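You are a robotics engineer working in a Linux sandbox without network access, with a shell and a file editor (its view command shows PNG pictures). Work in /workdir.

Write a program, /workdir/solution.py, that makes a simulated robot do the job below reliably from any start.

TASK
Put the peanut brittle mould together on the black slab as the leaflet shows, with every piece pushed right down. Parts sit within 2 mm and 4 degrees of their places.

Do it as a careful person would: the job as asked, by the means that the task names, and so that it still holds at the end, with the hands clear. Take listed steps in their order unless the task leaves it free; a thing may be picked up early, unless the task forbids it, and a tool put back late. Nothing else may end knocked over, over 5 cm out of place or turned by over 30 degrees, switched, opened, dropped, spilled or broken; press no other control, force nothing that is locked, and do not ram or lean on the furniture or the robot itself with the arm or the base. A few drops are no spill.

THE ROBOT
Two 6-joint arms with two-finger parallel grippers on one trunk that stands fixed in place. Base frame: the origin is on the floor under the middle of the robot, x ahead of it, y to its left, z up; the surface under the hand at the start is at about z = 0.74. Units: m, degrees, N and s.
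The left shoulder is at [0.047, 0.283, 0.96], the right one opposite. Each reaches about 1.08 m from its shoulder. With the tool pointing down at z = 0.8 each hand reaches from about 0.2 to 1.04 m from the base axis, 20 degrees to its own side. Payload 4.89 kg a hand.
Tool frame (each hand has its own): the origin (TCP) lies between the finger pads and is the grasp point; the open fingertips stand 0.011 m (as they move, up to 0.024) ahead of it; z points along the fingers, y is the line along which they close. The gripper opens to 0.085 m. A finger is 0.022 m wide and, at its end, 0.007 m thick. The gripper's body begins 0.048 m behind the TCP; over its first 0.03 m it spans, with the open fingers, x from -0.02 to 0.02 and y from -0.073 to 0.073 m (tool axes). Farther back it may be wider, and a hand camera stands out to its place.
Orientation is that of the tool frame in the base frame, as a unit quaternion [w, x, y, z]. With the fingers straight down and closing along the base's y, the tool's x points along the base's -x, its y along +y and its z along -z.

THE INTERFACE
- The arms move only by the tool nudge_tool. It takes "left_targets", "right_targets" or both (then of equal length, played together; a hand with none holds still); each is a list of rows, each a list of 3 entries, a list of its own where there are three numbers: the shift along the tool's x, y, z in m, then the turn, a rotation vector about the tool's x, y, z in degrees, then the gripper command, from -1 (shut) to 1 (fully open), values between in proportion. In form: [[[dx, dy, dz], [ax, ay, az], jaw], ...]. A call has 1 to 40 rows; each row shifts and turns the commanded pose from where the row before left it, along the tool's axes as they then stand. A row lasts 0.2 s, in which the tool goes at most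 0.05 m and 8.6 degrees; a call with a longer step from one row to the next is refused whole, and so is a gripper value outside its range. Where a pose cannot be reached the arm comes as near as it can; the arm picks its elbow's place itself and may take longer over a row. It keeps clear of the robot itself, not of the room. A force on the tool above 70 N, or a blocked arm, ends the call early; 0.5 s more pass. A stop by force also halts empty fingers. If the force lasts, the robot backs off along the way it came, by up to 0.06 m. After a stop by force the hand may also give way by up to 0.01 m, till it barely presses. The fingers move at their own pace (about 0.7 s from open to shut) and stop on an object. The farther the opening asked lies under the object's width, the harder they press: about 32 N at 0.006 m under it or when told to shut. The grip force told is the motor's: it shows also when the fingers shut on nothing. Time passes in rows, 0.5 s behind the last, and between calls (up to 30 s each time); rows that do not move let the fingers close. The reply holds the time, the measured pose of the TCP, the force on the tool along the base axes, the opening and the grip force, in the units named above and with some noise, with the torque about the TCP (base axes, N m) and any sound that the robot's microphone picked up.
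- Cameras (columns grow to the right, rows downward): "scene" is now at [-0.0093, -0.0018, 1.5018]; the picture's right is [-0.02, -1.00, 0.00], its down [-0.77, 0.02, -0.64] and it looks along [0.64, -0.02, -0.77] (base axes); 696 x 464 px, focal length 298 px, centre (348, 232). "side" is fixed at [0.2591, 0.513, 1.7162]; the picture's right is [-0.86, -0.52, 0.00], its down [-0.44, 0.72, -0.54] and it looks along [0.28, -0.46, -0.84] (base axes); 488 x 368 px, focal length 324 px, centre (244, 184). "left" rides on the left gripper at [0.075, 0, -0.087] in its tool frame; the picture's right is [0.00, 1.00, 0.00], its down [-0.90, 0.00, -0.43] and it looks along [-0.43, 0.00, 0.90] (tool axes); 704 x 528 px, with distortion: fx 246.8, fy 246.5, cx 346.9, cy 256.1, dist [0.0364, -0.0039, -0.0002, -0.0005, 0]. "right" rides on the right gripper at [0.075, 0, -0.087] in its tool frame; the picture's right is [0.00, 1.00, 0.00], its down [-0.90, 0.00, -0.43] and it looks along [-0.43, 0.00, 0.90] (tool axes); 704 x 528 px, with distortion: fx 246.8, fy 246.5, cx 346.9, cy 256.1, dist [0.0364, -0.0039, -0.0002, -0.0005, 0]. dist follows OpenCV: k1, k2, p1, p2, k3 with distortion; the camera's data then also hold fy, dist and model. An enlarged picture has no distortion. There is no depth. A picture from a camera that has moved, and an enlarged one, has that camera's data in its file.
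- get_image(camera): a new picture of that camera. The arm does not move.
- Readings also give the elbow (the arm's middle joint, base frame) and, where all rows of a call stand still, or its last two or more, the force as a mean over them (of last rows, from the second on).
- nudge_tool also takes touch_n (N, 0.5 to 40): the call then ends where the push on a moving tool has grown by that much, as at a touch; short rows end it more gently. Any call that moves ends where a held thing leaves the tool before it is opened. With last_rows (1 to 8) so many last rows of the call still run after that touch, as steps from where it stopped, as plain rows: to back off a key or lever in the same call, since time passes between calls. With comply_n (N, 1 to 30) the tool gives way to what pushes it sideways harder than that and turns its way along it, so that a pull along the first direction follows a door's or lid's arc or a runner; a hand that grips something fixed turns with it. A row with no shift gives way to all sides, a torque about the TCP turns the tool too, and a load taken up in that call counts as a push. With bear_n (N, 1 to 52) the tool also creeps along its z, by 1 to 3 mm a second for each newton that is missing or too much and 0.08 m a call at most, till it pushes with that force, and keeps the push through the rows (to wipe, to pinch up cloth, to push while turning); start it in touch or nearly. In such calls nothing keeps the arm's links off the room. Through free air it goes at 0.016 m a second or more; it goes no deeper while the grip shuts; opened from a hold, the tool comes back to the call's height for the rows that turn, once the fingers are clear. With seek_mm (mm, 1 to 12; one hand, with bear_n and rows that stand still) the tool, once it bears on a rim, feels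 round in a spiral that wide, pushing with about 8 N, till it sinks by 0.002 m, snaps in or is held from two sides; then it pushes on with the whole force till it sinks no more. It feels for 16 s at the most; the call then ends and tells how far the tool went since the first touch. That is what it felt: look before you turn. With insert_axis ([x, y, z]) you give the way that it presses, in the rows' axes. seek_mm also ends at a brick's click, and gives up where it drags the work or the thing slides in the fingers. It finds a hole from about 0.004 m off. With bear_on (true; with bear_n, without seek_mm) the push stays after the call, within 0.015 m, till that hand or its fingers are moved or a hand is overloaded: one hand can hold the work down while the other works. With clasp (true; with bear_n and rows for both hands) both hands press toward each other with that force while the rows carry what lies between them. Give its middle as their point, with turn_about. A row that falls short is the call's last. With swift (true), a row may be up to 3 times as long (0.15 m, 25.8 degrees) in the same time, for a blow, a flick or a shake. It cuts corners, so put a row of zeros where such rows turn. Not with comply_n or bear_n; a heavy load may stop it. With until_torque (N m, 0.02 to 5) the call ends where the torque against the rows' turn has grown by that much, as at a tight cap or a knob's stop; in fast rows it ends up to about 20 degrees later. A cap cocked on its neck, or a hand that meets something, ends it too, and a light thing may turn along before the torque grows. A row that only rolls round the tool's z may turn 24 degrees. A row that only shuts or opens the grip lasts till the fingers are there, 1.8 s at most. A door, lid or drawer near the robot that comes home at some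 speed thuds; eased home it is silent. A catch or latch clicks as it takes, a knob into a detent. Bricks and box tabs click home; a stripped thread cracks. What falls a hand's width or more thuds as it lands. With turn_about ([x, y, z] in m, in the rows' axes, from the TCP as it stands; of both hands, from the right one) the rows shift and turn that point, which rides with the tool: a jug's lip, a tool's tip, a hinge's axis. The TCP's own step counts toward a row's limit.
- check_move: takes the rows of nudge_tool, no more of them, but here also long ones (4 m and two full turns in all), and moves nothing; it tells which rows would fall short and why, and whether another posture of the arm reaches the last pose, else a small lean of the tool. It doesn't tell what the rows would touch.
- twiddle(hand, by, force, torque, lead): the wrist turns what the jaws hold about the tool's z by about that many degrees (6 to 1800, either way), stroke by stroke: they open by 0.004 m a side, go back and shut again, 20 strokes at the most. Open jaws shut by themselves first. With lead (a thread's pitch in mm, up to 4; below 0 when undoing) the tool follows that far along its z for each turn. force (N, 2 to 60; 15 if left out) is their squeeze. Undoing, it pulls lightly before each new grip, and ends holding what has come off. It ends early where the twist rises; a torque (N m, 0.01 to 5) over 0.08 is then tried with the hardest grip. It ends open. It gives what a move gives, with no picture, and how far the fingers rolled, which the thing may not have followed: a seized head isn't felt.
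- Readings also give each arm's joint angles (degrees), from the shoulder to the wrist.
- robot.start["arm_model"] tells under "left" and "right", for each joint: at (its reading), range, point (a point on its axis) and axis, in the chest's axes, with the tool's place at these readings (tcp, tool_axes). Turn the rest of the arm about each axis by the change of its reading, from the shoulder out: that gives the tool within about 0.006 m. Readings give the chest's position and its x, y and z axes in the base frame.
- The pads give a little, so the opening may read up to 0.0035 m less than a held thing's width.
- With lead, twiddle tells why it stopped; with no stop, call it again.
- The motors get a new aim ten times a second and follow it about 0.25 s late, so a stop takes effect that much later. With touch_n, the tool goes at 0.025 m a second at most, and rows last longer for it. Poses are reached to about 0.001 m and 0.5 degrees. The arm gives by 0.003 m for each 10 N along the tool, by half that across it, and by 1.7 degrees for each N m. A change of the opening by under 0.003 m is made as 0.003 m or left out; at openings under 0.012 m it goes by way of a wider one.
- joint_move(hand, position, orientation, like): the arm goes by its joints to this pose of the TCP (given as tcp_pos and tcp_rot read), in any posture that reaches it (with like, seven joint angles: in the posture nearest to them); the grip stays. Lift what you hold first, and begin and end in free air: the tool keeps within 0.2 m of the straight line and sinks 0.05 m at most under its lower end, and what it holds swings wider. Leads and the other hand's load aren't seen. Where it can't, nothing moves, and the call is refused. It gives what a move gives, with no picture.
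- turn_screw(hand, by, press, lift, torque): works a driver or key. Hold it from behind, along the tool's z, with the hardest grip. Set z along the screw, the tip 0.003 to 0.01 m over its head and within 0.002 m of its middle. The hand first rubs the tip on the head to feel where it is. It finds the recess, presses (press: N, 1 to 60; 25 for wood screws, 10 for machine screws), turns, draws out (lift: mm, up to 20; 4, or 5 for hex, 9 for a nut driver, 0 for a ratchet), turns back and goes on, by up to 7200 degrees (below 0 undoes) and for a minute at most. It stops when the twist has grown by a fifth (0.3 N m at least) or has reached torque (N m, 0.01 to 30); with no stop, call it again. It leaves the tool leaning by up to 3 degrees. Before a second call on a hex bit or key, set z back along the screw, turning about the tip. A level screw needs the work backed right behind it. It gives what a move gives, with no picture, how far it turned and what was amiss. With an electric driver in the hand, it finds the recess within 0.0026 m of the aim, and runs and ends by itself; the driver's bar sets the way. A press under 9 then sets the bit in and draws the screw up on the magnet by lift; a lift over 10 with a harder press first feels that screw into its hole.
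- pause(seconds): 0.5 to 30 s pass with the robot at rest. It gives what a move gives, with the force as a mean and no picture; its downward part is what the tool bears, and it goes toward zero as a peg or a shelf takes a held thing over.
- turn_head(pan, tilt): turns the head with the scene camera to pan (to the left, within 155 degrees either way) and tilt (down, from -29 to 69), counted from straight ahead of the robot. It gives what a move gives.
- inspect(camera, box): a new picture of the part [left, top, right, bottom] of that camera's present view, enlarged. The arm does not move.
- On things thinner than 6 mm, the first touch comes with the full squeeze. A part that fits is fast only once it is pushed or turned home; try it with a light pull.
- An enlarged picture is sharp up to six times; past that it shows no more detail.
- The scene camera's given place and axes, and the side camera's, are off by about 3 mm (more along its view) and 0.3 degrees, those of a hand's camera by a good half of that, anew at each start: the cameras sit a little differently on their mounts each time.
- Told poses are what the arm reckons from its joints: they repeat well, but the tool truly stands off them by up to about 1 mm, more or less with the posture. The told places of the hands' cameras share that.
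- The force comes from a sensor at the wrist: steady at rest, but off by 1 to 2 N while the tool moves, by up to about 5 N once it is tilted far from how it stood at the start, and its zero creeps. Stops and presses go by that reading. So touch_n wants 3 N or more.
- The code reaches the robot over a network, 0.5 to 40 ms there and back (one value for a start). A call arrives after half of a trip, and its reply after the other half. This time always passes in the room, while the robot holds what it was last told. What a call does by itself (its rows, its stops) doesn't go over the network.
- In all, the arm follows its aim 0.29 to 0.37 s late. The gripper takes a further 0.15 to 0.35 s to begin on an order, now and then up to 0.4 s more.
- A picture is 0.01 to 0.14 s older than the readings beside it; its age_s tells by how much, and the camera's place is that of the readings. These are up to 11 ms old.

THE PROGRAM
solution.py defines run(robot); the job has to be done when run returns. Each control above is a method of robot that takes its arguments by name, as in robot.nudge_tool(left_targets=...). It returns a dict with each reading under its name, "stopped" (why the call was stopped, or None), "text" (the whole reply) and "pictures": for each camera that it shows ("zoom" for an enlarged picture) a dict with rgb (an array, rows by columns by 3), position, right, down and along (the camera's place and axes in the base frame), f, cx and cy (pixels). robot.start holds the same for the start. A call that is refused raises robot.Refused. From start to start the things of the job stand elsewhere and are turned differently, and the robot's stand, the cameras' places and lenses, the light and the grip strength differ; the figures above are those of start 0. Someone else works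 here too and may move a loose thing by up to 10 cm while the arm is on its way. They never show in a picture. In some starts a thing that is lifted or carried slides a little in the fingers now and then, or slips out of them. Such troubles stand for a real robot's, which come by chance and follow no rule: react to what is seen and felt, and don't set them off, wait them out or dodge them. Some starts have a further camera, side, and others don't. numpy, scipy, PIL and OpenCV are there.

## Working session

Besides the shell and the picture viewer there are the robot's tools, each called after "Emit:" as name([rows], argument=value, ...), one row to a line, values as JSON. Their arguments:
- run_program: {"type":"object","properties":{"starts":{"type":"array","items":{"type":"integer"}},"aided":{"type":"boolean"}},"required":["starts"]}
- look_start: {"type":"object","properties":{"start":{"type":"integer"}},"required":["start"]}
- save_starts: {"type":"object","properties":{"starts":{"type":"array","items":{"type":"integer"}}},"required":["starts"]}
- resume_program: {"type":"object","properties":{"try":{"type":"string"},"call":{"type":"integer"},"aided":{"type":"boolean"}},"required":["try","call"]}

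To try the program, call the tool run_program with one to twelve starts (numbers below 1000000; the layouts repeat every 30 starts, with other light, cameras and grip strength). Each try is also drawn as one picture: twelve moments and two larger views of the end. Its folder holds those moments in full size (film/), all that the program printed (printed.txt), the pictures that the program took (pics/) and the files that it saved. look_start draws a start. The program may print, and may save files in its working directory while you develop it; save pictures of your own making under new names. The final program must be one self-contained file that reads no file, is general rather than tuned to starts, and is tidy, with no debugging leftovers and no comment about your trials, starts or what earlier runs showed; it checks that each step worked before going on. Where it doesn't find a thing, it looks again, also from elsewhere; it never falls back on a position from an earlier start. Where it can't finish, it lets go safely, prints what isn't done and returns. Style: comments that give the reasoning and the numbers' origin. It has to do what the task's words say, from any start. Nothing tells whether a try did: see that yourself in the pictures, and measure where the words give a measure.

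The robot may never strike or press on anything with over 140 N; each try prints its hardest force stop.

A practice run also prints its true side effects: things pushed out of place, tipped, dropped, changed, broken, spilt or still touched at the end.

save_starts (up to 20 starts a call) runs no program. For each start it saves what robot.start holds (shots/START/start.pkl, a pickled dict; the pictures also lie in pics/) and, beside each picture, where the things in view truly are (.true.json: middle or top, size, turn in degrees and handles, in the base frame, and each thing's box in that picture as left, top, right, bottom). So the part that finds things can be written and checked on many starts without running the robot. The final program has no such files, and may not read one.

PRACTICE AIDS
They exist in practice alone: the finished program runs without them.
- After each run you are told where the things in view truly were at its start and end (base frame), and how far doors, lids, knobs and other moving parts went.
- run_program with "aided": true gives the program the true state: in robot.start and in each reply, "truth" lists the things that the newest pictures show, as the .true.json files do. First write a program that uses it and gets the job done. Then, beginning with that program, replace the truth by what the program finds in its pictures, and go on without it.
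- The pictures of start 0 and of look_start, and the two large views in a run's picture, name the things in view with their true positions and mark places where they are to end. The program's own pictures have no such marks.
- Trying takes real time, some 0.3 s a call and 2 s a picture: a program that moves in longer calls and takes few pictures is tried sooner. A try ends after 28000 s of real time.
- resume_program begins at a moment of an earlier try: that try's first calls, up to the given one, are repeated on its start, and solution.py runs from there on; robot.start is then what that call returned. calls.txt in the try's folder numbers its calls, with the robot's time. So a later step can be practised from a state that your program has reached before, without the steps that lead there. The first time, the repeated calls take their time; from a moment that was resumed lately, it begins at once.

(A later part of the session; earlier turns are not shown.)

```bash
cd /workdir; cat dev/src/e_arm.py dev/src/e_grasp.py
```

```text
# ----------------------------------------------------------------------------------------- arms

class Chain:
    """An arm's kinematics, to know beforehand which poses and which ways round it can manage."""

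    def __init__(self, model, chest):
        used = [i for i, axis in enumerate(model["axis"]) if np.any(axis)]
        self.used = used
        self.at = np.array(model["at"])[used]
        self.low, self.high = np.array(model["range"])[used].T
        self.points = apply(chest, np.array(model["point"])[used])
        self.axes = unit(np.array(model["axis"])[used]) @ chest[:3, :3].T
        self.tool = chest @ pose(model["tcp"], turn(turn_of(np.array(model["tool_axes"]).T)))

    def forward(self, q):
        """Tool pose, and a point on and the direction of each joint's axis."""
        T, points, axes = np.eye(4), [], []
        for point, axis, angle in zip(self.points, self.axes, q - self.at):
            points.append(apply(T, point))
            axes.append(T[:3, :3] @ axis)
            R = turn(axis * angle)
            T = T @ pose(point - R @ point, R)
        return T @ self.tool, np.array(points), np.array(axes)

    def solve(self, goal, q, y_limit):
        """Joint angles for a pose close to that of q; None beyond reach, a joint's stop or y_limit."""
        for _ in range(12):
            T, points, axes = self.forward(q)
            error = np.r_[goal[:3, 3] - T[:3, 3], np.radians(turn_of(goal[:3, :3] @ T[:3, :3].T))]
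            if np.abs(error).max() < 1e-3:
                inside = np.all((q > self.low + 3) & (q < self.high - 3))
                return q if inside and points[2:, 1].max() < y_limit else None
            J = np.vstack([np.cross(axes, T[:3, 3] - points).T, axes.T])
            q = q + np.degrees(np.linalg.solve(J.T @ J + 1e-5 * np.eye(6), J.T @ error)).clip(-20, 20)
        return None


def between(A, B, spin, step, step_angle):
    """Poses from A to B on a straight line that starts and ends gently; the yaw changes by spin."""
    a, b = A[:3, :3], B[:3, :3]
    lean_a, lean_b = (turn_of(swing(-Z, R[:, 2])) for R in (a, b))
    rows = max(gap_between(A, B)[0] / step, np.hypot(spin, np.linalg.norm(lean_b - lean_a)) / step_angle)
    weights = np.ones(int(rows) + 1)
    if rows > 2:
        weights = np.r_[0.3, 0.7, weights[1:], 0.7, 0.3]
    return [pose(A[:3, 3] + t * (B[:3, 3] - A[:3, 3]),
                 turn(lean_a + t * (lean_b - lean_a)) @ turn(Z * (yaw_of(a) + t * spin)) @ DOWN)
            for t in np.cumsum(weights) / weights.sum()]


CAMERA_BOX = box((0.06, 0, -0.11), (0.035, 0.025, 0.025))
FULL_GAP = 0.085


class Hand:
    """One arm with its gripper and camera.  `readings` is shared between the two hands."""

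    def __init__(self, robot, side, readings):
        self.robot, self.side, self.readings = robot, side, readings
        self.outward = 1 if side == "left" else -1
        chest = pose(readings["chest position"], np.array(readings["chest axes"]).T)
        self.chain = Chain(readings["arm_model"][side], chest)
        self.opening = FULL_GAP       # as commanded
        self.y_limit = np.inf         # for the joints' middles, where a wall stands beside the arm
        self.lens = readings["pictures"][side]
        self.told_mount = inverse(self.pose) @ camera_pose(self.lens)
        self.correction = np.eye(4)   # from the camera's told pose to its true one
        self.cast = 1.0               # the camera's colour cast
        self.held, self.grip = None, None  # the piece in the fingers and its pose in the tool frame

    @property
    def pose(self):
        w, x, y, z = self.readings[self.side + "_tcp_rot"]
        return pose(self.readings[self.side + "_tcp_pos"], Rotation.from_quat((x, y, z, w)).as_matrix())

    @property
    def joints(self):
        return np.array(self.readings[self.side + "_joint angles"])[self.chain.used]

    @property
    def gap(self):
        return self.readings[self.side + "_finger_gap"]

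    @property
    def force(self):
        return np.array(self.readings[self.side + "_wrist_force"])

    @property
    def mount(self):
        return self.told_mount @ self.correction

    def boxes(self):
        """Gripper, camera and held piece in the tool frame."""
        load = placed(self.grip, self.held.shape.boxes) if self.held else []
        return gripper_boxes(max(self.gap, self.opening)) + [CAMERA_BOX] + load

    def plan(self, goals, step=0.04, start=None):
        """Row poses through the goals and the joint angles at the end; None if the arm can't do it."""
        A, q = start or (self.pose, self.joints)
        poses = []
        for B in goals:
            short = wrap(yaw_of(B[:3, :3]) - yaw_of(A[:3, :3]))
            for spin in (short, short - np.copysign(360, short)):  # the wrist has stops at 175
                leg, end = between(A, B, spin, step, 8.0), q
                for T in leg:
                    end = self.chain.solve(T, end, self.y_limit)
                    if end is None:
                        break
                else:
                    break
            else:
                return None
            poses += leg
            A, q = B, end
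        return poses, q

    def note(self, reply):
        """Take in a reply; a piece that has left the fingers is trouble."""
        self.readings.update(reply)
        if self.held:
            self.held.T = self.pose @ self.grip
            # A held 3 mm divider reads 2.9 mm.
            if self.gap < 0.4 * width_between_pads(self.held.shape, self.grip) or "left the tool" in (reply["stopped"] or ""):
                piece, self.held = self.held, None
                raise Trouble(f"a {piece.shape.name} slipped out of the fingers", piece.centre)
        return reply["stopped"]

    def play(self, poses, rest=0, **options):
        """Run the rows that lead through the poses, then `rest` still rows.  Returns why it stopped."""
        jaw = float(np.clip(2 * self.opening / FULL_GAP - 1, -1, 1))
        steps = [inverse(A) @ B for A, B in zip([self.pose] + poses, poses)] + [np.eye(4)] * rest
        rows = [[S[:3, 3].tolist(), turn_of(S[:3, :3]).tolist(), jaw] for S in steps]
        for first in range(0, len(rows), 40):
            stopped = self.note(self.robot.nudge_tool(**{self.side + "_targets": rows[first:first + 40]}, **options))
            if stopped:
                return stopped
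        return None

    def move(self, goal, step=0.02, rest=0, **options):
        way = self.plan([goal], step)
        if way is None:
            raise Trouble(f"the {self.side} arm cannot reach {goal[:3, 3].round(3)}")
        return self.play(way[0], rest, **options)

    def shift(self, by, **options):
        return self.move(shifted(self.pose, by), **options)

    def feel(self, by, force, step=2 * MM):
        """Go on until something pushes back; the arm's lag adds some 5 N for each mm of a row."""
        rows = int(np.linalg.norm(by) / step) + 1
        way = [shifted(self.pose, by * (k + 1) / rows) for k in range(rows)]
        stopped = self.play(way, touch_n=force)
        if not stopped and gap_between(way[-1], self.pose)[0] > 2 * MM:
            # It still presses.  Rows count from the commanded pose, so bring that back to the hand.
            self.play([self.pose @ inverse(way[-1]) @ self.pose])
        return stopped

    def set_opening(self, opening):
        self.opening = opening
        self.play([], rest=1)

    def aimed(self, eye, target):
        """The tool pose that puts the camera at `eye`, with the target well clear of the fingers."""
        R = pointing(0, target - eye) @ turn(Y * 9)
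        return pose(eye - R @ self.mount[:3, 3], R)

    def picture(self, points=None):
        """An enlarged picture that takes in the points, or the camera's whole view."""
        size = np.array(self.lens["rgb"].shape[1::-1])
        corners = np.array([(0, 0), size])
        if points is not None:
            local = apply(inverse(self.pose @ self.mount), points)
            corners = local[:, :2] / local[:, 2:].clip(0.01) * self.lens["f"] + (self.lens["cx"], self.lens["cy"])
        low = corners.min(0).clip(0, size - 100)
        high = corners.max(0).clip(low + 100, size)
        return self.robot.inspect(camera=self.side, box=[int(v) for v in (*low, *high)])["pictures"]["zoom"]

    def look(self, points=None, hidden_by=()):
        hidden_by = [*hidden_by, *placed(self.pose, gripper_boxes(self.gap))]
        return View(self.picture(points), self.correction, hidden_by, self.cast)

    def calibrate(self):
        """The camera sits some 2 mm off its told place; the open pads in its picture show how."""
        pads = Body(PADS, self.pose)
        view = View(self.picture(envelope(pads, 0.008).corners))
        self.correction, = fit([(pads, FIXED)], [view], reach=6 * MM, cameras=[(view, (2, 2, 3, 0.05, 0.05, 0.15))])
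        log('camera', self.side, (self.correction[:3, 3] / MM).round(1), np.round(support(pads, [view]), 2))
        if min(support(pads, [view])) < 0.45:
            raise Trouble(f"the {self.side} camera does not show the fingers")


# --------------------------------------------------------------------------------------- grasps
# A hold is the tool's pose in a piece's frame, a grip the piece's pose in the tool's frame.

DEEP = 19.5 * MM   # fingertips this far down the piece still stay 8 mm above the slab
APART = 45 * MM    # two grippers on one piece: their links are 39 mm wide
# How far from its middle a piece may be held on its way into the mould.  A short divider's
# fingers must pass between the long ones, which leave them 8 mm to either side.
OFF_MIDDLE = {RAIL: 62 * MM, WALL: 22 * MM, LONG: 47 * MM, SHORT: 5 * MM}


def width_between_pads(shape, grip):
    return 2 * shape.half[np.abs(grip[1, :3]).argmax()]


def hold_on(shape, face, along, camera_side, depth):
    """The hold that comes down on a face, with the fingertips `depth` beyond it."""
    x, z = camera_side * X, -face
    y = np.cross(z, x)
    back = np.abs(face) @ shape.half - depth + fingertip(2 * np.abs(y) @ shape.half)
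    return pose(along * X + back * face, np.column_stack([x, y, z]))


def face_held(grip):
    """The face of the piece that looks toward the hand."""
    axis = 1 + np.abs(grip[2, 1:3]).argmax()
    return -np.sign(grip[2, axis]) * np.eye(3)[axis]


def is_top(shape, face):
    return face[2] > 0.5 or (shape is RAIL and face[2] < -0.5)  # a rail is the same either way up


def ready_for_seat(shape, grip):
    return is_top(shape, face_held(grip)) and abs(inverse(grip)[0, 3]) < OFF_MIDDLE[shape]


def squared(grip):
    """The grip once the pads have shut: they centre the piece and turn its faces flat to theirs."""
    axis = np.abs(grip[1, :3]).argmax()
    pinch = grip[:3, 3] - grip[:3, 0] * grip[0, 3] / grip[0, 0]  # where its axis passes the pads
    R = swing(grip[:3, axis] * np.sign(grip[1, axis]), Y)
    return pose(pinch * (1, 0, 1), R) @ pose(-pinch) @ grip


def grasps(piece, hand):
    """(cost, hold, opening) for all the ways to take a piece from above, the cheapest first."""
    shape, R = piece.shape, piece.T[:3, :3]
    reach = int((shape.half[0] - 0.012) / MM)
    places = [s * MM for s in (0, 10, 20, 33, 46, 56, 72, 90, 110) if s <= reach]
    options = []
    for face, along, camera_side in itertools.product((Y, -Y, Z, -Z), {*places, *(-s for s in places)}, (1, -1)):
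        if (R @ face)[2] < 0.6:
            continue
        yaw = abs(yaw_of(R @ hold_on(shape, face, 0, camera_side, 0)[:3, :3]))
        cost = 3 * (1 - (R @ face)[2]) + (yaw / 180) ** 3 + abs(along) / 0.06
        if is_top(shape, face):
            cost += 8 * (abs(along) > OFF_MIDDLE[shape] - MM)  # two handovers to mend that
        elif abs(face[1]):
            cost += 4 + max(APART - abs(along), 0) / 0.02 + 8 * (APART - abs(along) > OFF_MIDDLE[shape] - MM)
            # With its top toward the other hand the wrist needn't go to its stop for the handover.
            cost += 0.9 * (shape is not RAIL and camera_side * face[1] * hand.outward < 0)
        else:
            cost += 8
        width = 2 * shape.half[2 if face[1] else 1]
        for depth in (DEEP, 15 * MM, 8 * MM, 5 * MM, 0.0):
            if (depth < 10 * MM and not face[1]) or (depth == 0 and shape.wooden):
                continue  # only flat steel is too thin for more: 0 stands for "down to the ground"
            hold = hold_on(shape, face, along, camera_side, depth)
            pivot = pose(along * X)
            for lean, slack in itertools.product((0, -5, 5, -10, 10, -15, 15), (16 * MM, 10 * MM, 6 * MM)):
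                if depth or not lean:
                    options.append((cost + (DEEP - depth) / 0.02 + (lean / 9) ** 2 + 0.006 / slack,
                                    pivot @ pose(R=turn(X * lean)) @ inverse(pivot) @ hold, width + slack))
    return sorted(options, key=lambda option: option[0])
```

```bash
cd /workdir; cat dev/src/c_vision.py dev/src/d_find.py
```

```text
# --------------------------------------------------------------------------------------- vision

def camera_pose(picture):
    left, _, right = np.linalg.svd(np.column_stack([picture[k] for k in ("right", "down", "along")]))
    return pose(picture["position"], left @ right)


class View:
    """A picture without distortion, with its camera's pose and its edge pixels."""

    def __init__(self, picture, correction=np.eye(4), hidden_by=(), cast=1.0):
        self.T = camera_pose(picture) @ correction
        self.f, self.middle = picture["f"], np.array([picture["cx"], picture["cy"]]) - 0.5
        rgb = (np.asarray(picture["rgb"]) / cast).astype(np.float32)
        self.size = np.array(rgb.shape[1::-1])
        self.rgb = cv2.GaussianBlur(rgb, (0, 0), 1.0)
        self.free = np.zeros(rgb.shape[:2], np.uint8)
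        self.free[3:-3, 3:-3] = 1
        for T, half in hidden_by:
            uv, depth = self.project(apply(T, CORNERS * (half + MM)))
            if (depth > 0.01).sum() > 2:
                cv2.fillConvexPoly(self.free, cv2.convexHull(uv[depth > 0.01].round().astype(np.int32)), 0)
        self.find_edge_pixels()

    @property
    def eye(self):
        return self.T[:3, 3]

    def project(self, points):
        local = (points - self.eye) @ self.T[:3, :3]
        return self.middle + self.f * local[..., :2] / np.maximum(local[..., 2:], 1e-3), local[..., 2]

    def rays(self, uv):
        return unit(np.concatenate([(uv - self.middle) / self.f, np.ones_like(uv[..., :1])], -1)) @ self.T[:3, :3].T

    def at(self, image, uv):
        column, row = np.moveaxis(np.clip(np.rint(uv), 0, self.size - 1).astype(np.intp), -1, 0)
        return image[row, column]

    def find_edge_pixels(self):
        # Logarithms make an edge's strength independent of the light; hue counts more than
        # brightness since wood on wood differs mostly in hue and shadows mostly in brightness.
        r, g, b = cv2.split(np.log(self.rgb + 20))
        self.tint = cv2.GaussianBlur(np.dstack([r - g, g - b]), (0, 0), 0.7)
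        channels = (r + g + b) / 3, 1.2 * self.tint[..., 0], 0.7 * self.tint[..., 1]
        gx, gy = (np.array([cv2.Scharr(c, -1, i, 1 - i) / 32 for c in channels]) for i in (1, 0))
        xx, xy, yy = (gx * gx).sum(0), (gx * gy).sum(0), (gy * gy).sum(0)
        angle = np.arctan2(2 * xy, xx - yy) / 2
        slope = np.sqrt((xx + yy + np.hypot(xx - yy, 2 * xy)) / 2)
        nx, ny = np.cos(angle), np.sin(angle)
        v, u = np.indices(slope.shape, np.float32)
        ahead, behind = (cv2.remap(slope, u + s * nx, v + s * ny, cv2.INTER_LINEAR) for s in (1, -1))
        floor = max(2.5 * np.median(slope), 0.008)  # most pixels hold nothing but grain
        ridge = (slope > floor) & (slope >= ahead) & (slope > behind) & (self.free > 0)
        ridge[0, 0] = True
        offset = (ahead - behind)[ridge] / (2 * (2 * slope - ahead - behind)[ridge] + 1e-9)
        self.edge_normal = np.column_stack([nx[ridge], ny[ridge]])
        self.edge_at = np.column_stack([u[ridge], v[ridge]]) + self.edge_normal * offset[:, None]
        self.edge_strength = slope[ridge] ** 2 / (slope[ridge] ** 2 + 0.032 ** 2)  # wood grain: 0.015
        _, labels = cv2.distanceTransformWithLabels((~ridge).astype(np.uint8), cv2.DIST_L2, 5,
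                                                    labelType=cv2.DIST_LABEL_PIXEL)
        self.nearest_edge = labels - 1

    def locate(self, points, directions):
        """Pixel, picture normal and pixels per metre of edge points."""
        uv, depth = self.project(points)
        run = self.project(points + directions * MM)[0] - uv
        return uv, unit(run[..., ::-1] * (1, -1) + 1e-9), self.f / np.maximum(depth, 1e-3)

    def edge_near(self, uv, normal):
        """The nearest edge pixel: its offset along the normal, and how well it suits that edge."""
        index = self.at(self.nearest_edge, uv)
        to = self.edge_at[index] - uv
        offset = (to * normal).sum(-1)
        aside = (to * to).sum(-1) - offset ** 2
        agreement = (self.edge_normal[index] * normal).sum(-1) ** 2
        return offset, self.edge_strength[index] * agreement ** 6 * (aside < 2.5)

    def response(self, uv, normal, slack):
        """From 0 to 1: whether the picture has an edge here, within `slack` pixels."""
        offset, suits = self.edge_near(uv, normal)
        return suits * np.exp(-0.5 * (offset / slack) ** 2)

    def overhead(self, z, centre, half, cell):
        """The level plane at z seen from above: colours, where they are valid, and the places."""
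        axes = [np.arange(c - h, c + h, cell) for c, h in zip(centre, half)]
        places = np.stack(np.broadcast_arrays(axes[0][None], axes[1][:, None], z), -1)
        uv = self.project(places)[0].astype(np.float32)
        return cv2.remap(self.rgb, uv, None, cv2.INTER_LINEAR), self.at(self.free, uv) > 0, places


def hidden(points, eye, bodies):
    """Which points have a body between them and the eye."""
    result = np.zeros(len(points), bool)
    for body in (body for body in bodies if body.shape.boxes):
        start, ends = apply(inverse(body.T), eye), apply(inverse(body.T), points)
        centres, halves = (np.array(v) for v in zip(*[(T[:3, 3], half) for T, half in body.shape.boxes]))
        low, high = centres - halves, centres + halves
        # Shrunk a little, so that a body doesn't hide the edges that it merely touches.
        inset = 0.2 * MM + body.shape.rounding
        low[:, 1:] += inset
        high[:, 1:] -= inset
        low[:, 0] += inset
        high[:, 0] -= inset

        def crosses(low, high, ends):
            a, b = ((side[:, None] - start) / (ends - start + 1e-12) for side in (low, high))
            enter, leave = np.minimum(a, b).max(-1), np.maximum(a, b).min(-1)
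            return ((enter < leave) & (enter < 1) & (leave > 0)).any(0)

        near = np.flatnonzero(crosses(low.min(0)[None], high.max(0)[None], ends))
        result[near] |= crosses(low, high, ends[near])
    return result


def visible_edges(body, view, others=(), anywhere=False):
    """The body's edge points that the view should show, in its own frame, and their directions."""
    point, direction, a, b = np.moveaxis(body.shape.edges, 1, 0)
    sight = unit(apply(inverse(body.T), view.eye) - point)
    facing_a, facing_b = (sight * a).sum(1) > 0, (sight * b).sum(1) > 0
    keep = (facing_a | facing_b) & (np.abs((sight * direction).sum(1)) < 0.9)
    if body.shape.rounding:  # a rounded edge is sharp only in outline, where the ray grazes it
        keep &= facing_a != facing_b
        out = unit(np.cross(sight, direction))
        out *= np.sign((out * (a + b)).sum(1))[:, None]
        point = point + body.shape.rounding * (out - a - b)
    world = apply(body.T, point)
    keep &= anywhere | (view.at(view.free, view.project(world)[0]) > 0)
    keep[keep] = ~hidden(world[keep], view.eye, [body, *(o for o in others if o is not body)])
    return point[keep], direction[keep]


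# How far things may be off in a fit: mm along, then degrees about, their own axes.
FIXED = (0.001,) * 6
ON_TABLE = (10, 10, 0.01, 0.001, 0.001, 3)
GUESSED = (3, 2, 2, 6, 1.5, 1.5)
SURVEYED = (3, 2, 2, 0.5, 1, 1.5)
UNMOVED = (0.1, 0.1, 0.05, 0.1, 0.02, 0.05)
ARM_ERROR = (1, 1, 1, 0.12, 0.12, 0.12)


def fit(bodies, views, others=(), reach=3 * MM, cameras=()):
    """Move bodies (and cameras) till their edges lie on the pictures' edges.

    bodies are (body, sigma) pairs and cameras (view, sigma) pairs, with sigmas as above.
    Each model point is drawn to all edge pixels within reach, ever more to the nearest.
    Returns the correction found for each camera.
    """
    movers, sigmas = zip(*bodies, *cameras)
    sigma = np.concatenate([np.r_[np.array(s[:3]) * MM, np.radians(s[3:])] for s in sigmas])
    first = [thing.T for thing in movers]
    state = np.zeros(len(sigma))
    scene = [*others, *(body for body, _ in bodies if body not in others)]
    widths = np.geomspace(reach / 2, 0.1 * MM, 7)
    for stage, width in enumerate(widths):
        if stage % 3 == 0:
            seen = [(i, view, *visible_edges(body, view, scene))
                    for i, (body, _) in enumerate(bodies) for view in views]
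        terms = []
        for i, view, point, direction in seen:
            if not len(point):
                continue
            T = bodies[i][0].T
            world = apply(T, point)
            uv, normal, scale = view.locate(world, direction @ T[:3, :3].T)
            blur = np.hypot(width * scale, 0.6)
            steps = 1.5 * np.arange(-int(blur.max() * 1.7) - 1, int(blur.max() * 1.7) + 2)
            offset, suits = view.edge_near(uv[:, None] + steps[:, None] * normal[:, None], normal[:, None])
            # How the pixel moves along the normal as the point moves: `pull`, in the base frame.
            pull = np.column_stack([normal, -((uv - view.middle) * normal).sum(1) / view.f])
            pull = scale[:, None] * pull @ view.T[:3, :3].T
            J = np.zeros((len(point), len(sigma)))
            blocks = [(i, T, 1)] + [(k, view.T, -1) for k, thing in enumerate(movers) if thing is view]
            for k, frame, sign in blocks:
                J[:, 6 * k:6 * k + 3] = sign * pull @ frame[:3, :3]
                J[:, 6 * k + 3:6 * k + 6] = sign * np.cross(world - frame[:3, 3], pull) @ frame[:3, :3]
            terms.append((J, offset + steps, suits * (np.abs(offset) <= 0.75), blur, 0.4 * MM * scale + 0.4))
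        step = np.zeros(len(sigma))
        for _ in range(5):
            H, g = np.diag(sigma ** -2.0), -state / sigma ** 2
            for J, offset, suits, blur, noise in terms:
                share = suits * np.exp(-0.5 * ((offset - (J @ step)[:, None]) / blur[:, None]) ** 2)
                share /= (share.sum(1, keepdims=True) + 0.15) * noise[:, None] ** 2
                H += J.T @ (J * share.sum(1)[:, None])
                g += J.T @ (share * offset).sum(1)
            step = np.linalg.solve(H, g)
        state += step
        changes = [pose(s[:3], turn(np.degrees(s[3:]))) for s in state.reshape(-1, 6)]
        for thing, T, change in zip(movers, first, changes):
            thing.T = T @ change
    return changes[len(bodies):]


def edge_responses(body, views, others=()):
    """How well each visible edge point is met, and whether its edge runs across the body."""
    responses, across = [np.zeros(0)], [np.zeros(0, bool)]
    for view in views:
        point, direction = visible_edges(body, view, others)
        uv, normal, scale = view.locate(apply(body.T, point), direction @ body.T[:3, :3].T)
        responses.append(view.response(uv, normal, np.hypot(0.35 * MM * scale, 0.7)))
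        across.append(np.abs(direction[:, 0]) < 0.9)
    return np.concatenate(responses), np.concatenate(across)


def support(body, views, others=()):
    """The mean edge response along the body and across it."""
    response, across = edge_responses(body, views, others)
    return tuple(response[part].sum() / (part.sum() + 3) for part in (~across, across))


def blackness(rgb, valid):
    """Much darker than the table, which fills most of the picture, and not brown."""
    r, g, _ = np.moveaxis(np.log((rgb + 5) / np.median(rgb[valid] + 5, axis=0)), -1, 0)
    return np.clip((-g - 0.25) / 0.25, 0, 1) * np.clip((0.3 - (r - g)) / 0.1, 0, 1)


def yellowness(rgb, valid):
    """Pale wood has far less blue than green, unlike table, slab and paper."""
    tint = np.log((rgb[..., 1] + 5) / (rgb[..., 2] + 5))
    return np.clip((tint - np.median(tint[valid]) - 0.08) / 0.15, 0, 1)


def find_plate(view, shape, likeness, centre, half):
    """Find the slab or a board as the rectangle that is alike inside and unlike around it."""
    cell = 4 * MM
    rgb, valid, places = view.overhead(TABLE_Z + 2 * shape.half[2], centre, half, cell)
    image = np.where(valid, likeness(rgb, valid), 0.3).astype(np.float32)
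    grid = np.moveaxis(np.mgrid[-52:53, -52:53][::-1] * cell, 0, -1)
    best = (0, None)
    for yaw in range(-180, 0, 3):
        outside = (np.abs(grid @ turn(Z * yaw)[:2, :2]) - shape.half[:2]).max(-1)
        inner, rim, ring = outside < 0, (outside < 0) & (outside > -0.02), (outside > 0) & (outside < 0.02)
        kernel = (inner / inner.sum() + rim / rim.sum()) / 2 - ring / ring.sum()
        score = cv2.filter2D(image, -1, kernel.astype(np.float32), borderType=cv2.BORDER_CONSTANT)
        if score.max() > best[0]:
            spot = places[np.unravel_index(score.argmax(), score.shape)]
            best = (score.max(), Body(shape, pose(spot - shape.half[2] * Z, turn(Z * yaw))))
    return best[1] if best[0] > 0.4 else None


def free_table(view, start, axis, length, half_width):
    """The x or y at which the green table top ends, going from `start` along that base axis."""
    cell, window = 2 * MM, 40
    way = np.eye(2)[axis]
    rgb, valid, places = view.overhead(TABLE_Z, start[:2] + way * length / 2,
                                       way * length / 2 + way[::-1] * half_width, cell)
    green, valid, places = (np.moveaxis(a, 1 - axis, 0) for a in (np.log(rgb + 5) @ (-0.7, 1, -0.3), valid, places))
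    rows = np.flatnonzero(valid.sum(1) > 10)
    profile = np.array([np.median(green[row, valid[row]]) for row in rows])
    # The long windows pass over a piece that lies across the way, the short ones place the step.
    drops = [np.median(profile[max(i - window, 0):i]) - np.median(profile[i:i + window])
             + profile[i - 5:i].mean() - profile[i:i + 5].mean() for i in range(8, len(rows) - 15)]
    return places[rows[8 + np.argmax(drops)], 0, axis] if drops and max(drops) > 0.05 else None


# ------------------------------------------------------------------------------- finding pieces
# Pieces stand in racks, lean on boards, lie on their sides or have been dropped, so nothing is
# assumed about their poses: every straight edge in space is tried as a long edge of every piece.

def straight_edges(view):
    """End pixels of the picture's straight edges, by Hough voting; slots and grooves are bridged."""
    at, normal = view.edge_at, view.edge_normal
    bins = (np.rint(2 * heading(normal.T))[:, None] + np.arange(-14, 15)).astype(int) % 360
    angle = np.radians(bins / 2)
    distance = np.cos(angle) * at[:, :1] + np.sin(angle) * at[:, 1:]
    cells = bins * 1200 + np.rint(distance / 1.5).astype(int) + 600
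    votes, unused, found = np.zeros(360 * 1200), np.ones(len(at), bool), []
    np.add.at(votes, cells, view.edge_strength[:, None])

    def line_through(points):
        run, middle = cv2.fitLine(points.astype(np.float32), cv2.DIST_L2, 0, 0.01, 0.01).reshape(2, 2)
        return middle, run, run[::-1] * (1, -1)

    while votes.max() > 10:
        voters = on = unused & (cells == votes.argmax()).any(1)
        for _ in range(2):
            middle, run, across = line_through(at[on])
            on = voters | unused & (np.abs((at - middle) @ across) < 1) & (np.abs(normal @ across) > 0.94)
        points = at[on][np.argsort(at[on] @ run)]
        for part in np.split(points, 1 + np.flatnonzero(np.diff(points @ run) > 18)):
            if len(part) > 25:
                middle, run, _ = line_through(part)
                found.append(middle + np.outer((part[[0, -1]] - middle) @ run, run))
        np.subtract.at(votes, cells[on], view.edge_strength[on, None])
        unused &= ~on
    return np.reshape(found, (-1, 2, 2))


def line_responses(view, starts, ends, slack=0.9):
    """The mean edge response along each of many stretches in space."""
    points = starts[:, None] + np.linspace(0.03, 0.97, 24)[:, None] * (ends - starts)[:, None]
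    uv, normal, _ = view.locate(points, unit(ends - starts)[:, None])
    return (view.response(uv, normal, slack) * (view.at(view.free, uv) > 0)).mean(1)


def lines_in_space(views):
    """Stretches just above the table that all views show as an edge, the best first."""
    rays = [view.rays(straight_edges(view)) for view in views]
    found = [np.zeros((0, 2, 3))]
    for a, b in itertools.combinations(range(len(views)), 2):
        i, j = np.indices((len(rays[a]), len(rays[b]))).reshape(2, -1)
        sights, eyes = (rays[a][i], rays[b][j]), (views[a].eye, views[b].eye)
        planes = [unit(np.cross(sight[:, 0], sight[:, 1])) for sight in sights]
        run = np.cross(*planes) + 1e-12
        ends = np.concatenate([
            eyes[k] + sights[k] * (planes[1 - k] @ (eyes[1 - k] - eyes[k]))[:, None, None]
            / (sights[k] @ planes[1 - k][..., None] + 1e-12) for k in (0, 1)], axis=1)
        order = np.argsort((ends * run[:, None]).sum(-1), axis=1)
        shared = np.take_along_axis(ends, order[:, 1:3, None], axis=1)  # what both views show of it
        found.append(shared[(np.linalg.norm(run, axis=1) > 0.15) & (np.abs(unit(run)[:, 2]) < 0.6)
                            & (order[:, 0] // 2 != order[:, 1] // 2)
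                            & (np.abs(shared[..., 2] - (TABLE_Z + 0.042)).max(1) < 0.045)])
    found = np.concatenate(found)
    length = np.linalg.norm(found[:, 1] - found[:, 0], axis=1)
    responses = np.array([line_responses(view, found[:, 0], found[:, 1]) for view in views])
    worth = np.minimum(length, 0.12) * (responses.mean(0) + responses.min(0)) * (length > 0.04)
    return found[[k for k in np.argsort(-worth) if worth[k] > 0.03]]


def pieces_along(line, shapes, views):
    """Poses of the shapes that have the line as a long edge and their other long edges on edges too."""
    run, middle = unit(line[1] - line[0]), line.mean(0)
    level = unit(np.cross(Z, run))
    rolls = np.arange(0, 180, 7.5)
    frames = np.array([turn(run * roll) @ np.column_stack([run, level, np.cross(run, level)]) for roll in rolls])
    signs = CORNERS[:4] * (0, 1, 1)
    offsets, profiles = np.arange(-36, 36.1, 0.5) * MM, []
    for view in views:  # to one view all lines along `run` differ only in how far aside they seem
        aside = unit(np.cross(run, middle - view.eye))
        profiles.append((aside, line_responses(view, *(end + np.outer(offsets, aside) for end in line))))
    for shape in shapes:
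        corners = (signs * shape.half) @ frames.transpose(0, 2, 1)  # by roll and corner
        edges = middle + corners[:, None] - corners[:, :, None]     # by roll, the line's corner and corner
        score = np.where(np.abs(wrap(rolls, 90)) < 1, 0.4, 0)[:, None]
        for view, (aside, profile) in zip(views, profiles):
            sight, ahead = edges - view.eye, np.cross(aside, run)
            shown = ((sight @ frames[:, None]) * signs < 0).any(-1)
            seems = (sight @ aside) / (sight @ ahead) * ((middle - view.eye) @ ahead)
            score = score + (shown * (np.interp(seems, offsets, profile) - 0.25)).sum(-1)
        score[edges[..., 2].min(-1) - abs(line[1, 2] - line[0, 2]) / 2 < TABLE_Z - 3 * MM] = -np.inf
        for _ in range(2):
            roll, corner = np.unravel_index(score.argmax(), score.shape)
            if score[roll, corner] < 0.8:
                break
            score[np.abs(wrap(rolls - rolls[roll], 180)) < 20, corner] = -np.inf
            for flip in (0, 180):
                yield Body(shape, pose(middle - corners[roll, corner], frames[roll] @ turn(X * flip)))


def slide(body, views, reach):
    """Shift the body lengthwise, by up to `reach`, to where its edges are met best; tells how well."""
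    steps = np.arange(0, reach, 2.2 / views[0].locate(body.centre, X)[2])  # about two pixels each
    shifts = np.r_[steps, -steps[1:]][:, None] * body.T[:3, 0]
    score, count = -0.03 * np.linalg.norm(shifts, axis=1) / MM * (reach < 0.01), 0
    for view in views:
        point, direction = visible_edges(body, view, anywhere=True)
        some = (np.arange(len(point)) % 2 == 0) | (np.abs(direction[:, 0]) < 0.9)
        point, direction = apply(body.T, point[some]), direction[some] @ body.T[:3, :3].T
        count += len(point)
        normal, uv = view.locate(point, direction)[1], view.project(point + shifts[:, None])[0]
        score += ((view.response(uv, normal, 1.3) - 0.25) * (view.at(view.free, uv) > 0)).sum(1)
    body.T = shifted(body.T, shifts[score.argmax()])
    return score.max() / count


def level(body, views, others):
    """The roll of a thin piece shows poorly; within a few degrees of a face, it rests on that face."""
    off = wrap(heading(body.T[2, 2:0:-1]), 90)
    if abs(off) < 8:
        body.T = body.T @ pose(R=turn(-off * X))
        fit([(body, SURVEYED)], views, others, 2 * MM)


def material(body, views, others=()):
    """How much of the body has its material's colour.  Steel mirrors, so only its top counts."""
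    shares = []
    grid = np.column_stack([np.linspace(-0.92, 0.92, 20), np.tile((0.5, -0.5), 10), np.tile((0.5, -0.5), 10)])
    for view in views:
        for axis, side in itertools.product((1, 2), (-1, 1)):
            normal = side * body.T[:3, axis]
            if normal @ unit(view.eye - body.centre) > 0.3 and (body.shape.wooden or normal[2] > 0.7):
                points = apply(body.T, np.where(np.arange(3) == axis, side, grid) * body.shape.half)
                uv = view.project(points[~hidden(points, view.eye, others)])[0]
                red, yellow = view.at(view.tint, uv[view.at(view.free, uv) > 0]).T
                # The pieces' wood has about (0.35, 0.32), the boards (0.19, 0.33), steel (0, 0).
                shares += list(np.clip((red - 0.8 * yellow + 0.02) / 0.05, 0, 1) * np.clip(red / 0.07 - 1, 0, 1)
                               if body.shape.wooden else np.clip((0.26 - np.hypot(red, yellow)) / 0.1, 0, 1))
    return sum(shares) / (len(shares) + 1)


def merit(body, views, others):
    """Edge points met count for a pose and those missed against it; so does how it would rest."""
    response, across = edge_responses(body, views, others)
    gap = clearance(body.boxes(), [TABLE] + [part for other in others if other is not body for part in other.boxes()])
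    if gap < -3 * MM or (response[~across] - 0.3).sum() <= 0 or (response[across] - 0.08).sum() <= 0:
        return 0.0
    roll = abs(heading(body.T[2, 2:0:-1]))
    rests = (1 if gap < 3 * MM else 0.7) * np.interp(abs(wrap(roll, 90)), (3, 12, 20), (1, 0.88, 0.65))
    if roll > 135 and not body.shape.wooden:  # thin steel stands only in a rack or seat, right side up
        rests *= 0.7
    score = (response - 0.2).sum() / len(views) / np.sqrt(body.shape.half[0] / MM)
    return rests * material(body, views, others) ** 2 * score


def on_body(line, body, within=2.5 * MM):
    points = apply(inverse(body.T), line[0] + np.array([[0.2], [0.8]]) * (line[1] - line[0]))
    return np.all(np.abs(points) < body.shape.half + within)


def alike(a, b):
    """Whether two guesses would come to the same when slid and fitted."""
    relative = inverse(a.T) @ b.T
    notched = 1 if a.shape is RAIL else 2
    return (a.shape is b.shape and abs(relative[0, 0]) > 0.9997 and relative[notched, notched] > 0.99
            and np.all(np.abs(relative[:3, 3]) < (0.02, 1.5 * MM, 1.5 * MM)))


SURE, LIKELY = 6.5, 3.3  # merits: pieces in plain view reach 5 and more, shadows and grain up to 3


def find_pieces(views, shapes, known):
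    """All pieces of these shapes that the views show among the known bodies, each with its merit."""
    candidates, tried, sure = [], [], list(known)
    for line in lines_in_space(views)[:200]:
        if any(on_body(line, body) for body in sure):
            continue
        length, first = np.linalg.norm(line[1] - line[0]), len(candidates)
        for body in pieces_along(line, [shape for shape in shapes if length < 2 * shape.half[0] + 0.03], views):
            if any(alike(body, other) for other in tried) or material(body, views) < 0.45:
                continue
            tried.append(Body(body.shape, body.T))
            if slide(body, views, abs(body.shape.half[0] - length / 2) + 0.012) > 0.08:
                fit([(body, GUESSED)], views, known)
                level(body, views, known)
                body.merit = merit(body, views, known)
                candidates.append(body)
        sure += [body for body in candidates[first:] if body.merit > SURE]
    found = []
    for body in sorted(candidates, key=lambda body: -body.merit):
        if body.merit > LIKELY and all(clearance(body.boxes(), other.boxes()) > -1.5 * MM for other in found):
            found.append(body)
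    return found
```

```bash
cd /workdir; cat dev/hook.py dev/build.py dev/x_go.py dev/embed.py dev/dbg.py; ls runs | tail -20
```

```text
# ---- development hook: records every reply, logs to a file
import pickle as _pk, time as _tm, builtins as _bi, traceback as _tb
_run=run
def log(*a,end='\n'):
    with open('log.txt','a') as f: _bi.print('[%d]'%NCALL,*a,file=f,end=end)
def show(b):
    R=b.T[:3,:3]
    return '%-13s %s yaw %7.2f pitch %5.2f roll %6.2f'%(b.shape.name,(b.centre*1000).round(1),heading(R[:,0]),np.degrees(np.arcsin(R[2,0])),np.degrees(np.arctan2(R[2,1],R[2,2])))
_K=[]
def state(job):
    d=lambda b:(b.shape.name,b.T.copy())
    return dict(slab=d(job.slab),boards=[d(b) for b in job.boards.values()],leaflet=job.leaflet,loose=[d(b) for b in job.loose],seated={SEATS.index(k):d(b) for k,b in job.seated.items()},room=job.room,
        hands={h.side:dict(correction=h.correction,y_limit=h.y_limit,opening=h.opening,held=h.held and d(h.held),grip=h.grip,pose=h.pose) for h in job.hands})
def keep(tag,views,job):
    _K.append(dict(tag=tag,call=NCALL,views=[(v._n,v.T.copy(),v._hid,v._cast) for v in views],state=state(job)))
_vi=View.__init__
def _vinit(s,picture,correction=np.eye(4),hidden_by=(),cast=1.0):
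    _vi(s,picture,correction,hidden_by,cast); s._n=NCALL; s._hid=list(hidden_by); s._cast=cast
View.__init__=_vinit
class _Rec:
    def __init__(s,r): s._r=r; s.start=r.start; s.Refused=r.Refused; s.calls=[('start',{},s._strip(r.start))]; s.t=0
    def _strip(s,d):
        d=dict(d); d['pictures']={k:{a:b for a,b in v.items() if a!='rgb'} for k,v in d.get('pictures',{}).items()}; return d
    def __getattr__(s,n):
        def f(**k):
            snapshot(); r=getattr(s._r,n)(**k); s.calls.append((n,k,s._strip(r))); s.t=r.get('time_s',s.t)
            global NCALL; NCALL=len(s.calls)-1
            if r.get('stopped') and 'as much as was asked' not in r['stopped']: log('      STOP t',s.t,r['stopped'][:110])
            return r
        return f
NCALL=0
def run(robot):
    rec=_Rec(robot); t=_tm.time(); c=_tm.process_time()
    try: _run(rec)
    except Exception: log(_tb.format_exc()); raise
    finally:
        _pk.dump(rec.calls,open('calls.pkl','wb')); _pk.dump(_K,open('keep.pkl','wb')); _pk.dump(_SNAP,open('snap.pkl','wb')); log('real',round(_tm.time()-t),'cpu',round(_tm.process_time()-c),'sim',rec.t)

# ---- snapshots of the job, one before each call, for resuming
import io as _io
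_NAMED=lambda:{**{('shape',s.name):s for s in (RAIL,WALL,LONG,SHORT,SLAB,RAIL_BOARD,DIVIDER_BOARD)},**{('seat',i):s for i,s in enumerate(SEATS)}}
_JOB=[];_SNAP={}
_wi=Workplace.__init__
def _winit(s,robot): _wi(s,robot); _JOB[:]=[s]
Workplace.__init__=_winit
def snapshot():
    if not _JOB: return
    j=_JOB[0]; ids={id(v):k for k,v in _NAMED().items()}
    class P(_pk.Pickler):
        def persistent_id(s,o):
            if id(o) in ids: return ids[id(o)]
            if o is j.robot: return ('robot',)
            if isinstance(o,type) and o.__name__ in('Body','Hand','Chain','Job','Workplace'): return ('class',o.__name__)
            if isinstance(o,np.ndarray) and o.ndim==3 and o.dtype==np.uint8: return ('rgb',o.shape)
    f=_io.BytesIO(); P(f).dump(j); _SNAP[NCALL]=f.getvalue()
def restore(data,robot):
    named=_NAMED()
    class U(_pk.Unpickler):
        def persistent_load(s,k): return robot if k[0]=='robot' else globals()[k[1]] if k[0]=='class' else np.zeros(k[1],np.uint8) if k[0]=='rgb' else named[k]
    j=U(_io.BytesIO(data)).load(); _JOB[:]=[j]; return j
"""build.py [extra.py]: development build; build.py final: strips the log/keep lines and the hook"""
import glob,sys,re
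src=''.join(open(f).read() for f in sorted(glob.glob('/workdir/dev/src/*.py')))
if sys.argv[1:]==['final']:
    src=''.join(l for l in src.splitlines(True) if not re.match(r'\s*(log|keep)\(',l))
else:
    src+=''.join(open('/workdir/dev/'+f).read() for f in sys.argv[1:])+open('/workdir/dev/hook.py').read()
compile(src,'solution.py','exec'); open('/workdir/solution.py','w').write(src); print(len(src.splitlines()),'lines')

def run(robot):
    job=restore(STATE,robot); job.readings.update(robot.start)
    trouble=job.assemble(); job.withdraw(); print(trouble)
"""embed.py RUN CALL -> x_state.py with STATE (job snapshot) and START (readings so far)"""
import sys,pickle,base64,os,zlib
run='/workdir/runs/'+sys.argv[1]; n=int(sys.argv[2]); rd={}
for _,_,r in pickle.load(open(run+'/calls.pkl','rb'))[:n+1]: rd={**rd,**r,'pictures':{**r['pictures'],**rd.get('pictures',{})}}
st=pickle.load(open(run+'/snap.pkl','rb'))[n] if os.path.exists(run+'/snap.pkl') else b''
enc=lambda b:'zlib.decompress(base64.b64decode(%r))'%base64.b64encode(zlib.compress(b))
open('/workdir/dev/x_state.py','w').write('\nimport base64,zlib,pickle\nSTATE=%s\nSTART=pickle.loads(%s)\n'%(enc(st),enc(pickle.dumps(rd))))
import pickle,glob,json,time,sys
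from PIL import Image
sys.path.insert(0,'/workdir/dev')
from util import load
def lib(*names):
    src=''.join(open(f).read() for f in sorted(glob.glob('/workdir/dev/src/*.py')) if not names or f.split('/')[-1][0] in names)
    open('/workdir/dev/_lib.py','w').write(src); import _lib; return _lib
def overlay(L,view,bodies,scale=1,others=None,mask=True):
    np,cv2=L.np,L.cv2
    im=view.rgb.clip(0,255).astype(np.uint8)
    im=cv2.resize(im,None,fx=scale,fy=scale,interpolation=cv2.INTER_CUBIC)
    if mask:
        cs,_=cv2.findContours(cv2.resize(view.free,None,fx=scale,fy=scale,interpolation=0),cv2.RETR_LIST,cv2.CHAIN_APPROX_SIMPLE); cv2.drawContours(im,cs,-1,(0,128,255),1)
    for b in bodies:
        p,d=L.visible_edges(b,view,bodies if others is None else others)
        uv,n,sc=view.locate(L.apply(b.T,p),d@b.T[:3,:3].T); r=view.response(uv,n,np.hypot(.35e-3*sc,.7))
        for q,k in zip((uv+.5)*scale-.5,r):
            x,y=int(round(q[0])),int(round(q[1])); im[max(y-(scale>1),0):y+1,max(x-(scale>1),0):x+1]=(0,255,0) if k>.35 else (255,0,255)
    return im
def save(ims,cols,path='/workdir/pics/m0.png'):
    import numpy as np
    h=max(i.shape[0] for i in ims); w=max(i.shape[1] for i in ims); W=np.zeros((h*((len(ims)+cols-1)//cols),w*cols,3),np.uint8)
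    for k,i in enumerate(ims): W[k//cols*h:k//cols*h+i.shape[0],k%cols*w:k%cols*w+i.shape[1]]=i
    Image.fromarray(W).save(path)
def calls(run):
    """recorded calls with their pictures; each reply gets 'rd' = readings so far"""
    import numpy as np
    c=pickle.load(open(run+'/calls.pkl','rb')); fs=sorted(glob.glob(run+'/pics/*.png')); rest=[f for f in fs if not f.split('/')[-1].startswith('000')]; rd={}
    for i,(n,k,r) in enumerate(c):
        rd={**rd,**r}; r['rd']=rd
        for cam,p in r['pictures'].items(): p['file']=f'{run}/pics/000_{cam}.png' if i==0 else rest.pop(0)
    return c
def pic(p):
    import numpy as np
    return {**p,'rgb':np.array(Image.open(p['file']).convert('RGB'))}
def show(L,b):
    R=b.T[:3,:3]; np=L.np
    return '%-13s %s yaw %7.2f pitch %5.2f roll %6.2f'%(b.shape.name,(b.centre*1000).round(1),L.heading(R[:,0]),np.degrees(np.arcsin(R[2,0])),np.degrees(np.arctan2(R[2,1],R[2,2])))
def kept(L,run):
    """[(tag, views, state)] as the program had them"""
    c=calls(run); out=[]
    for k in pickle.load(open(run+'/keep.pkl','rb')):
        def make(more=(),k=k):
            vs=[]
            for n,T,hid,*cast in k["views"]:
                p=pic(next(iter(c[n][2]['pictures'].values())))
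                vs.append(L.View(p,L.inverse(L.camera_pose(p))@T,hid+list(more),*cast))
            return vs
        out.append((k['tag'],make,k['state'],k['call']))
    return out
def body(L,d): return L.Body({s.name:s for s in (L.RAIL,L.WALL,L.LONG,L.SHORT,L.SLAB,L.RAIL_BOARD,L.DIVIDER_BOARD)}[d[0]],d[1].copy())
def truth(s):
    out={}
    for f in sorted(glob.glob(f'/workdir/shots/{s%30}/pics/*.true.json')):
        for t in json.load(open(f))['things']: out[(t['name'],tuple(t['centre']))]=t
    return list(out.values())
011_start12
012_start0
013_start0
014_start0
015_start0
016_start0
017_start0
018_start0
019_start0
020_start0
021_start0
022_start0
023_start0
024_start0
025_start0
026_start0
027_start0
028_start0
029_start0
030_start0
```

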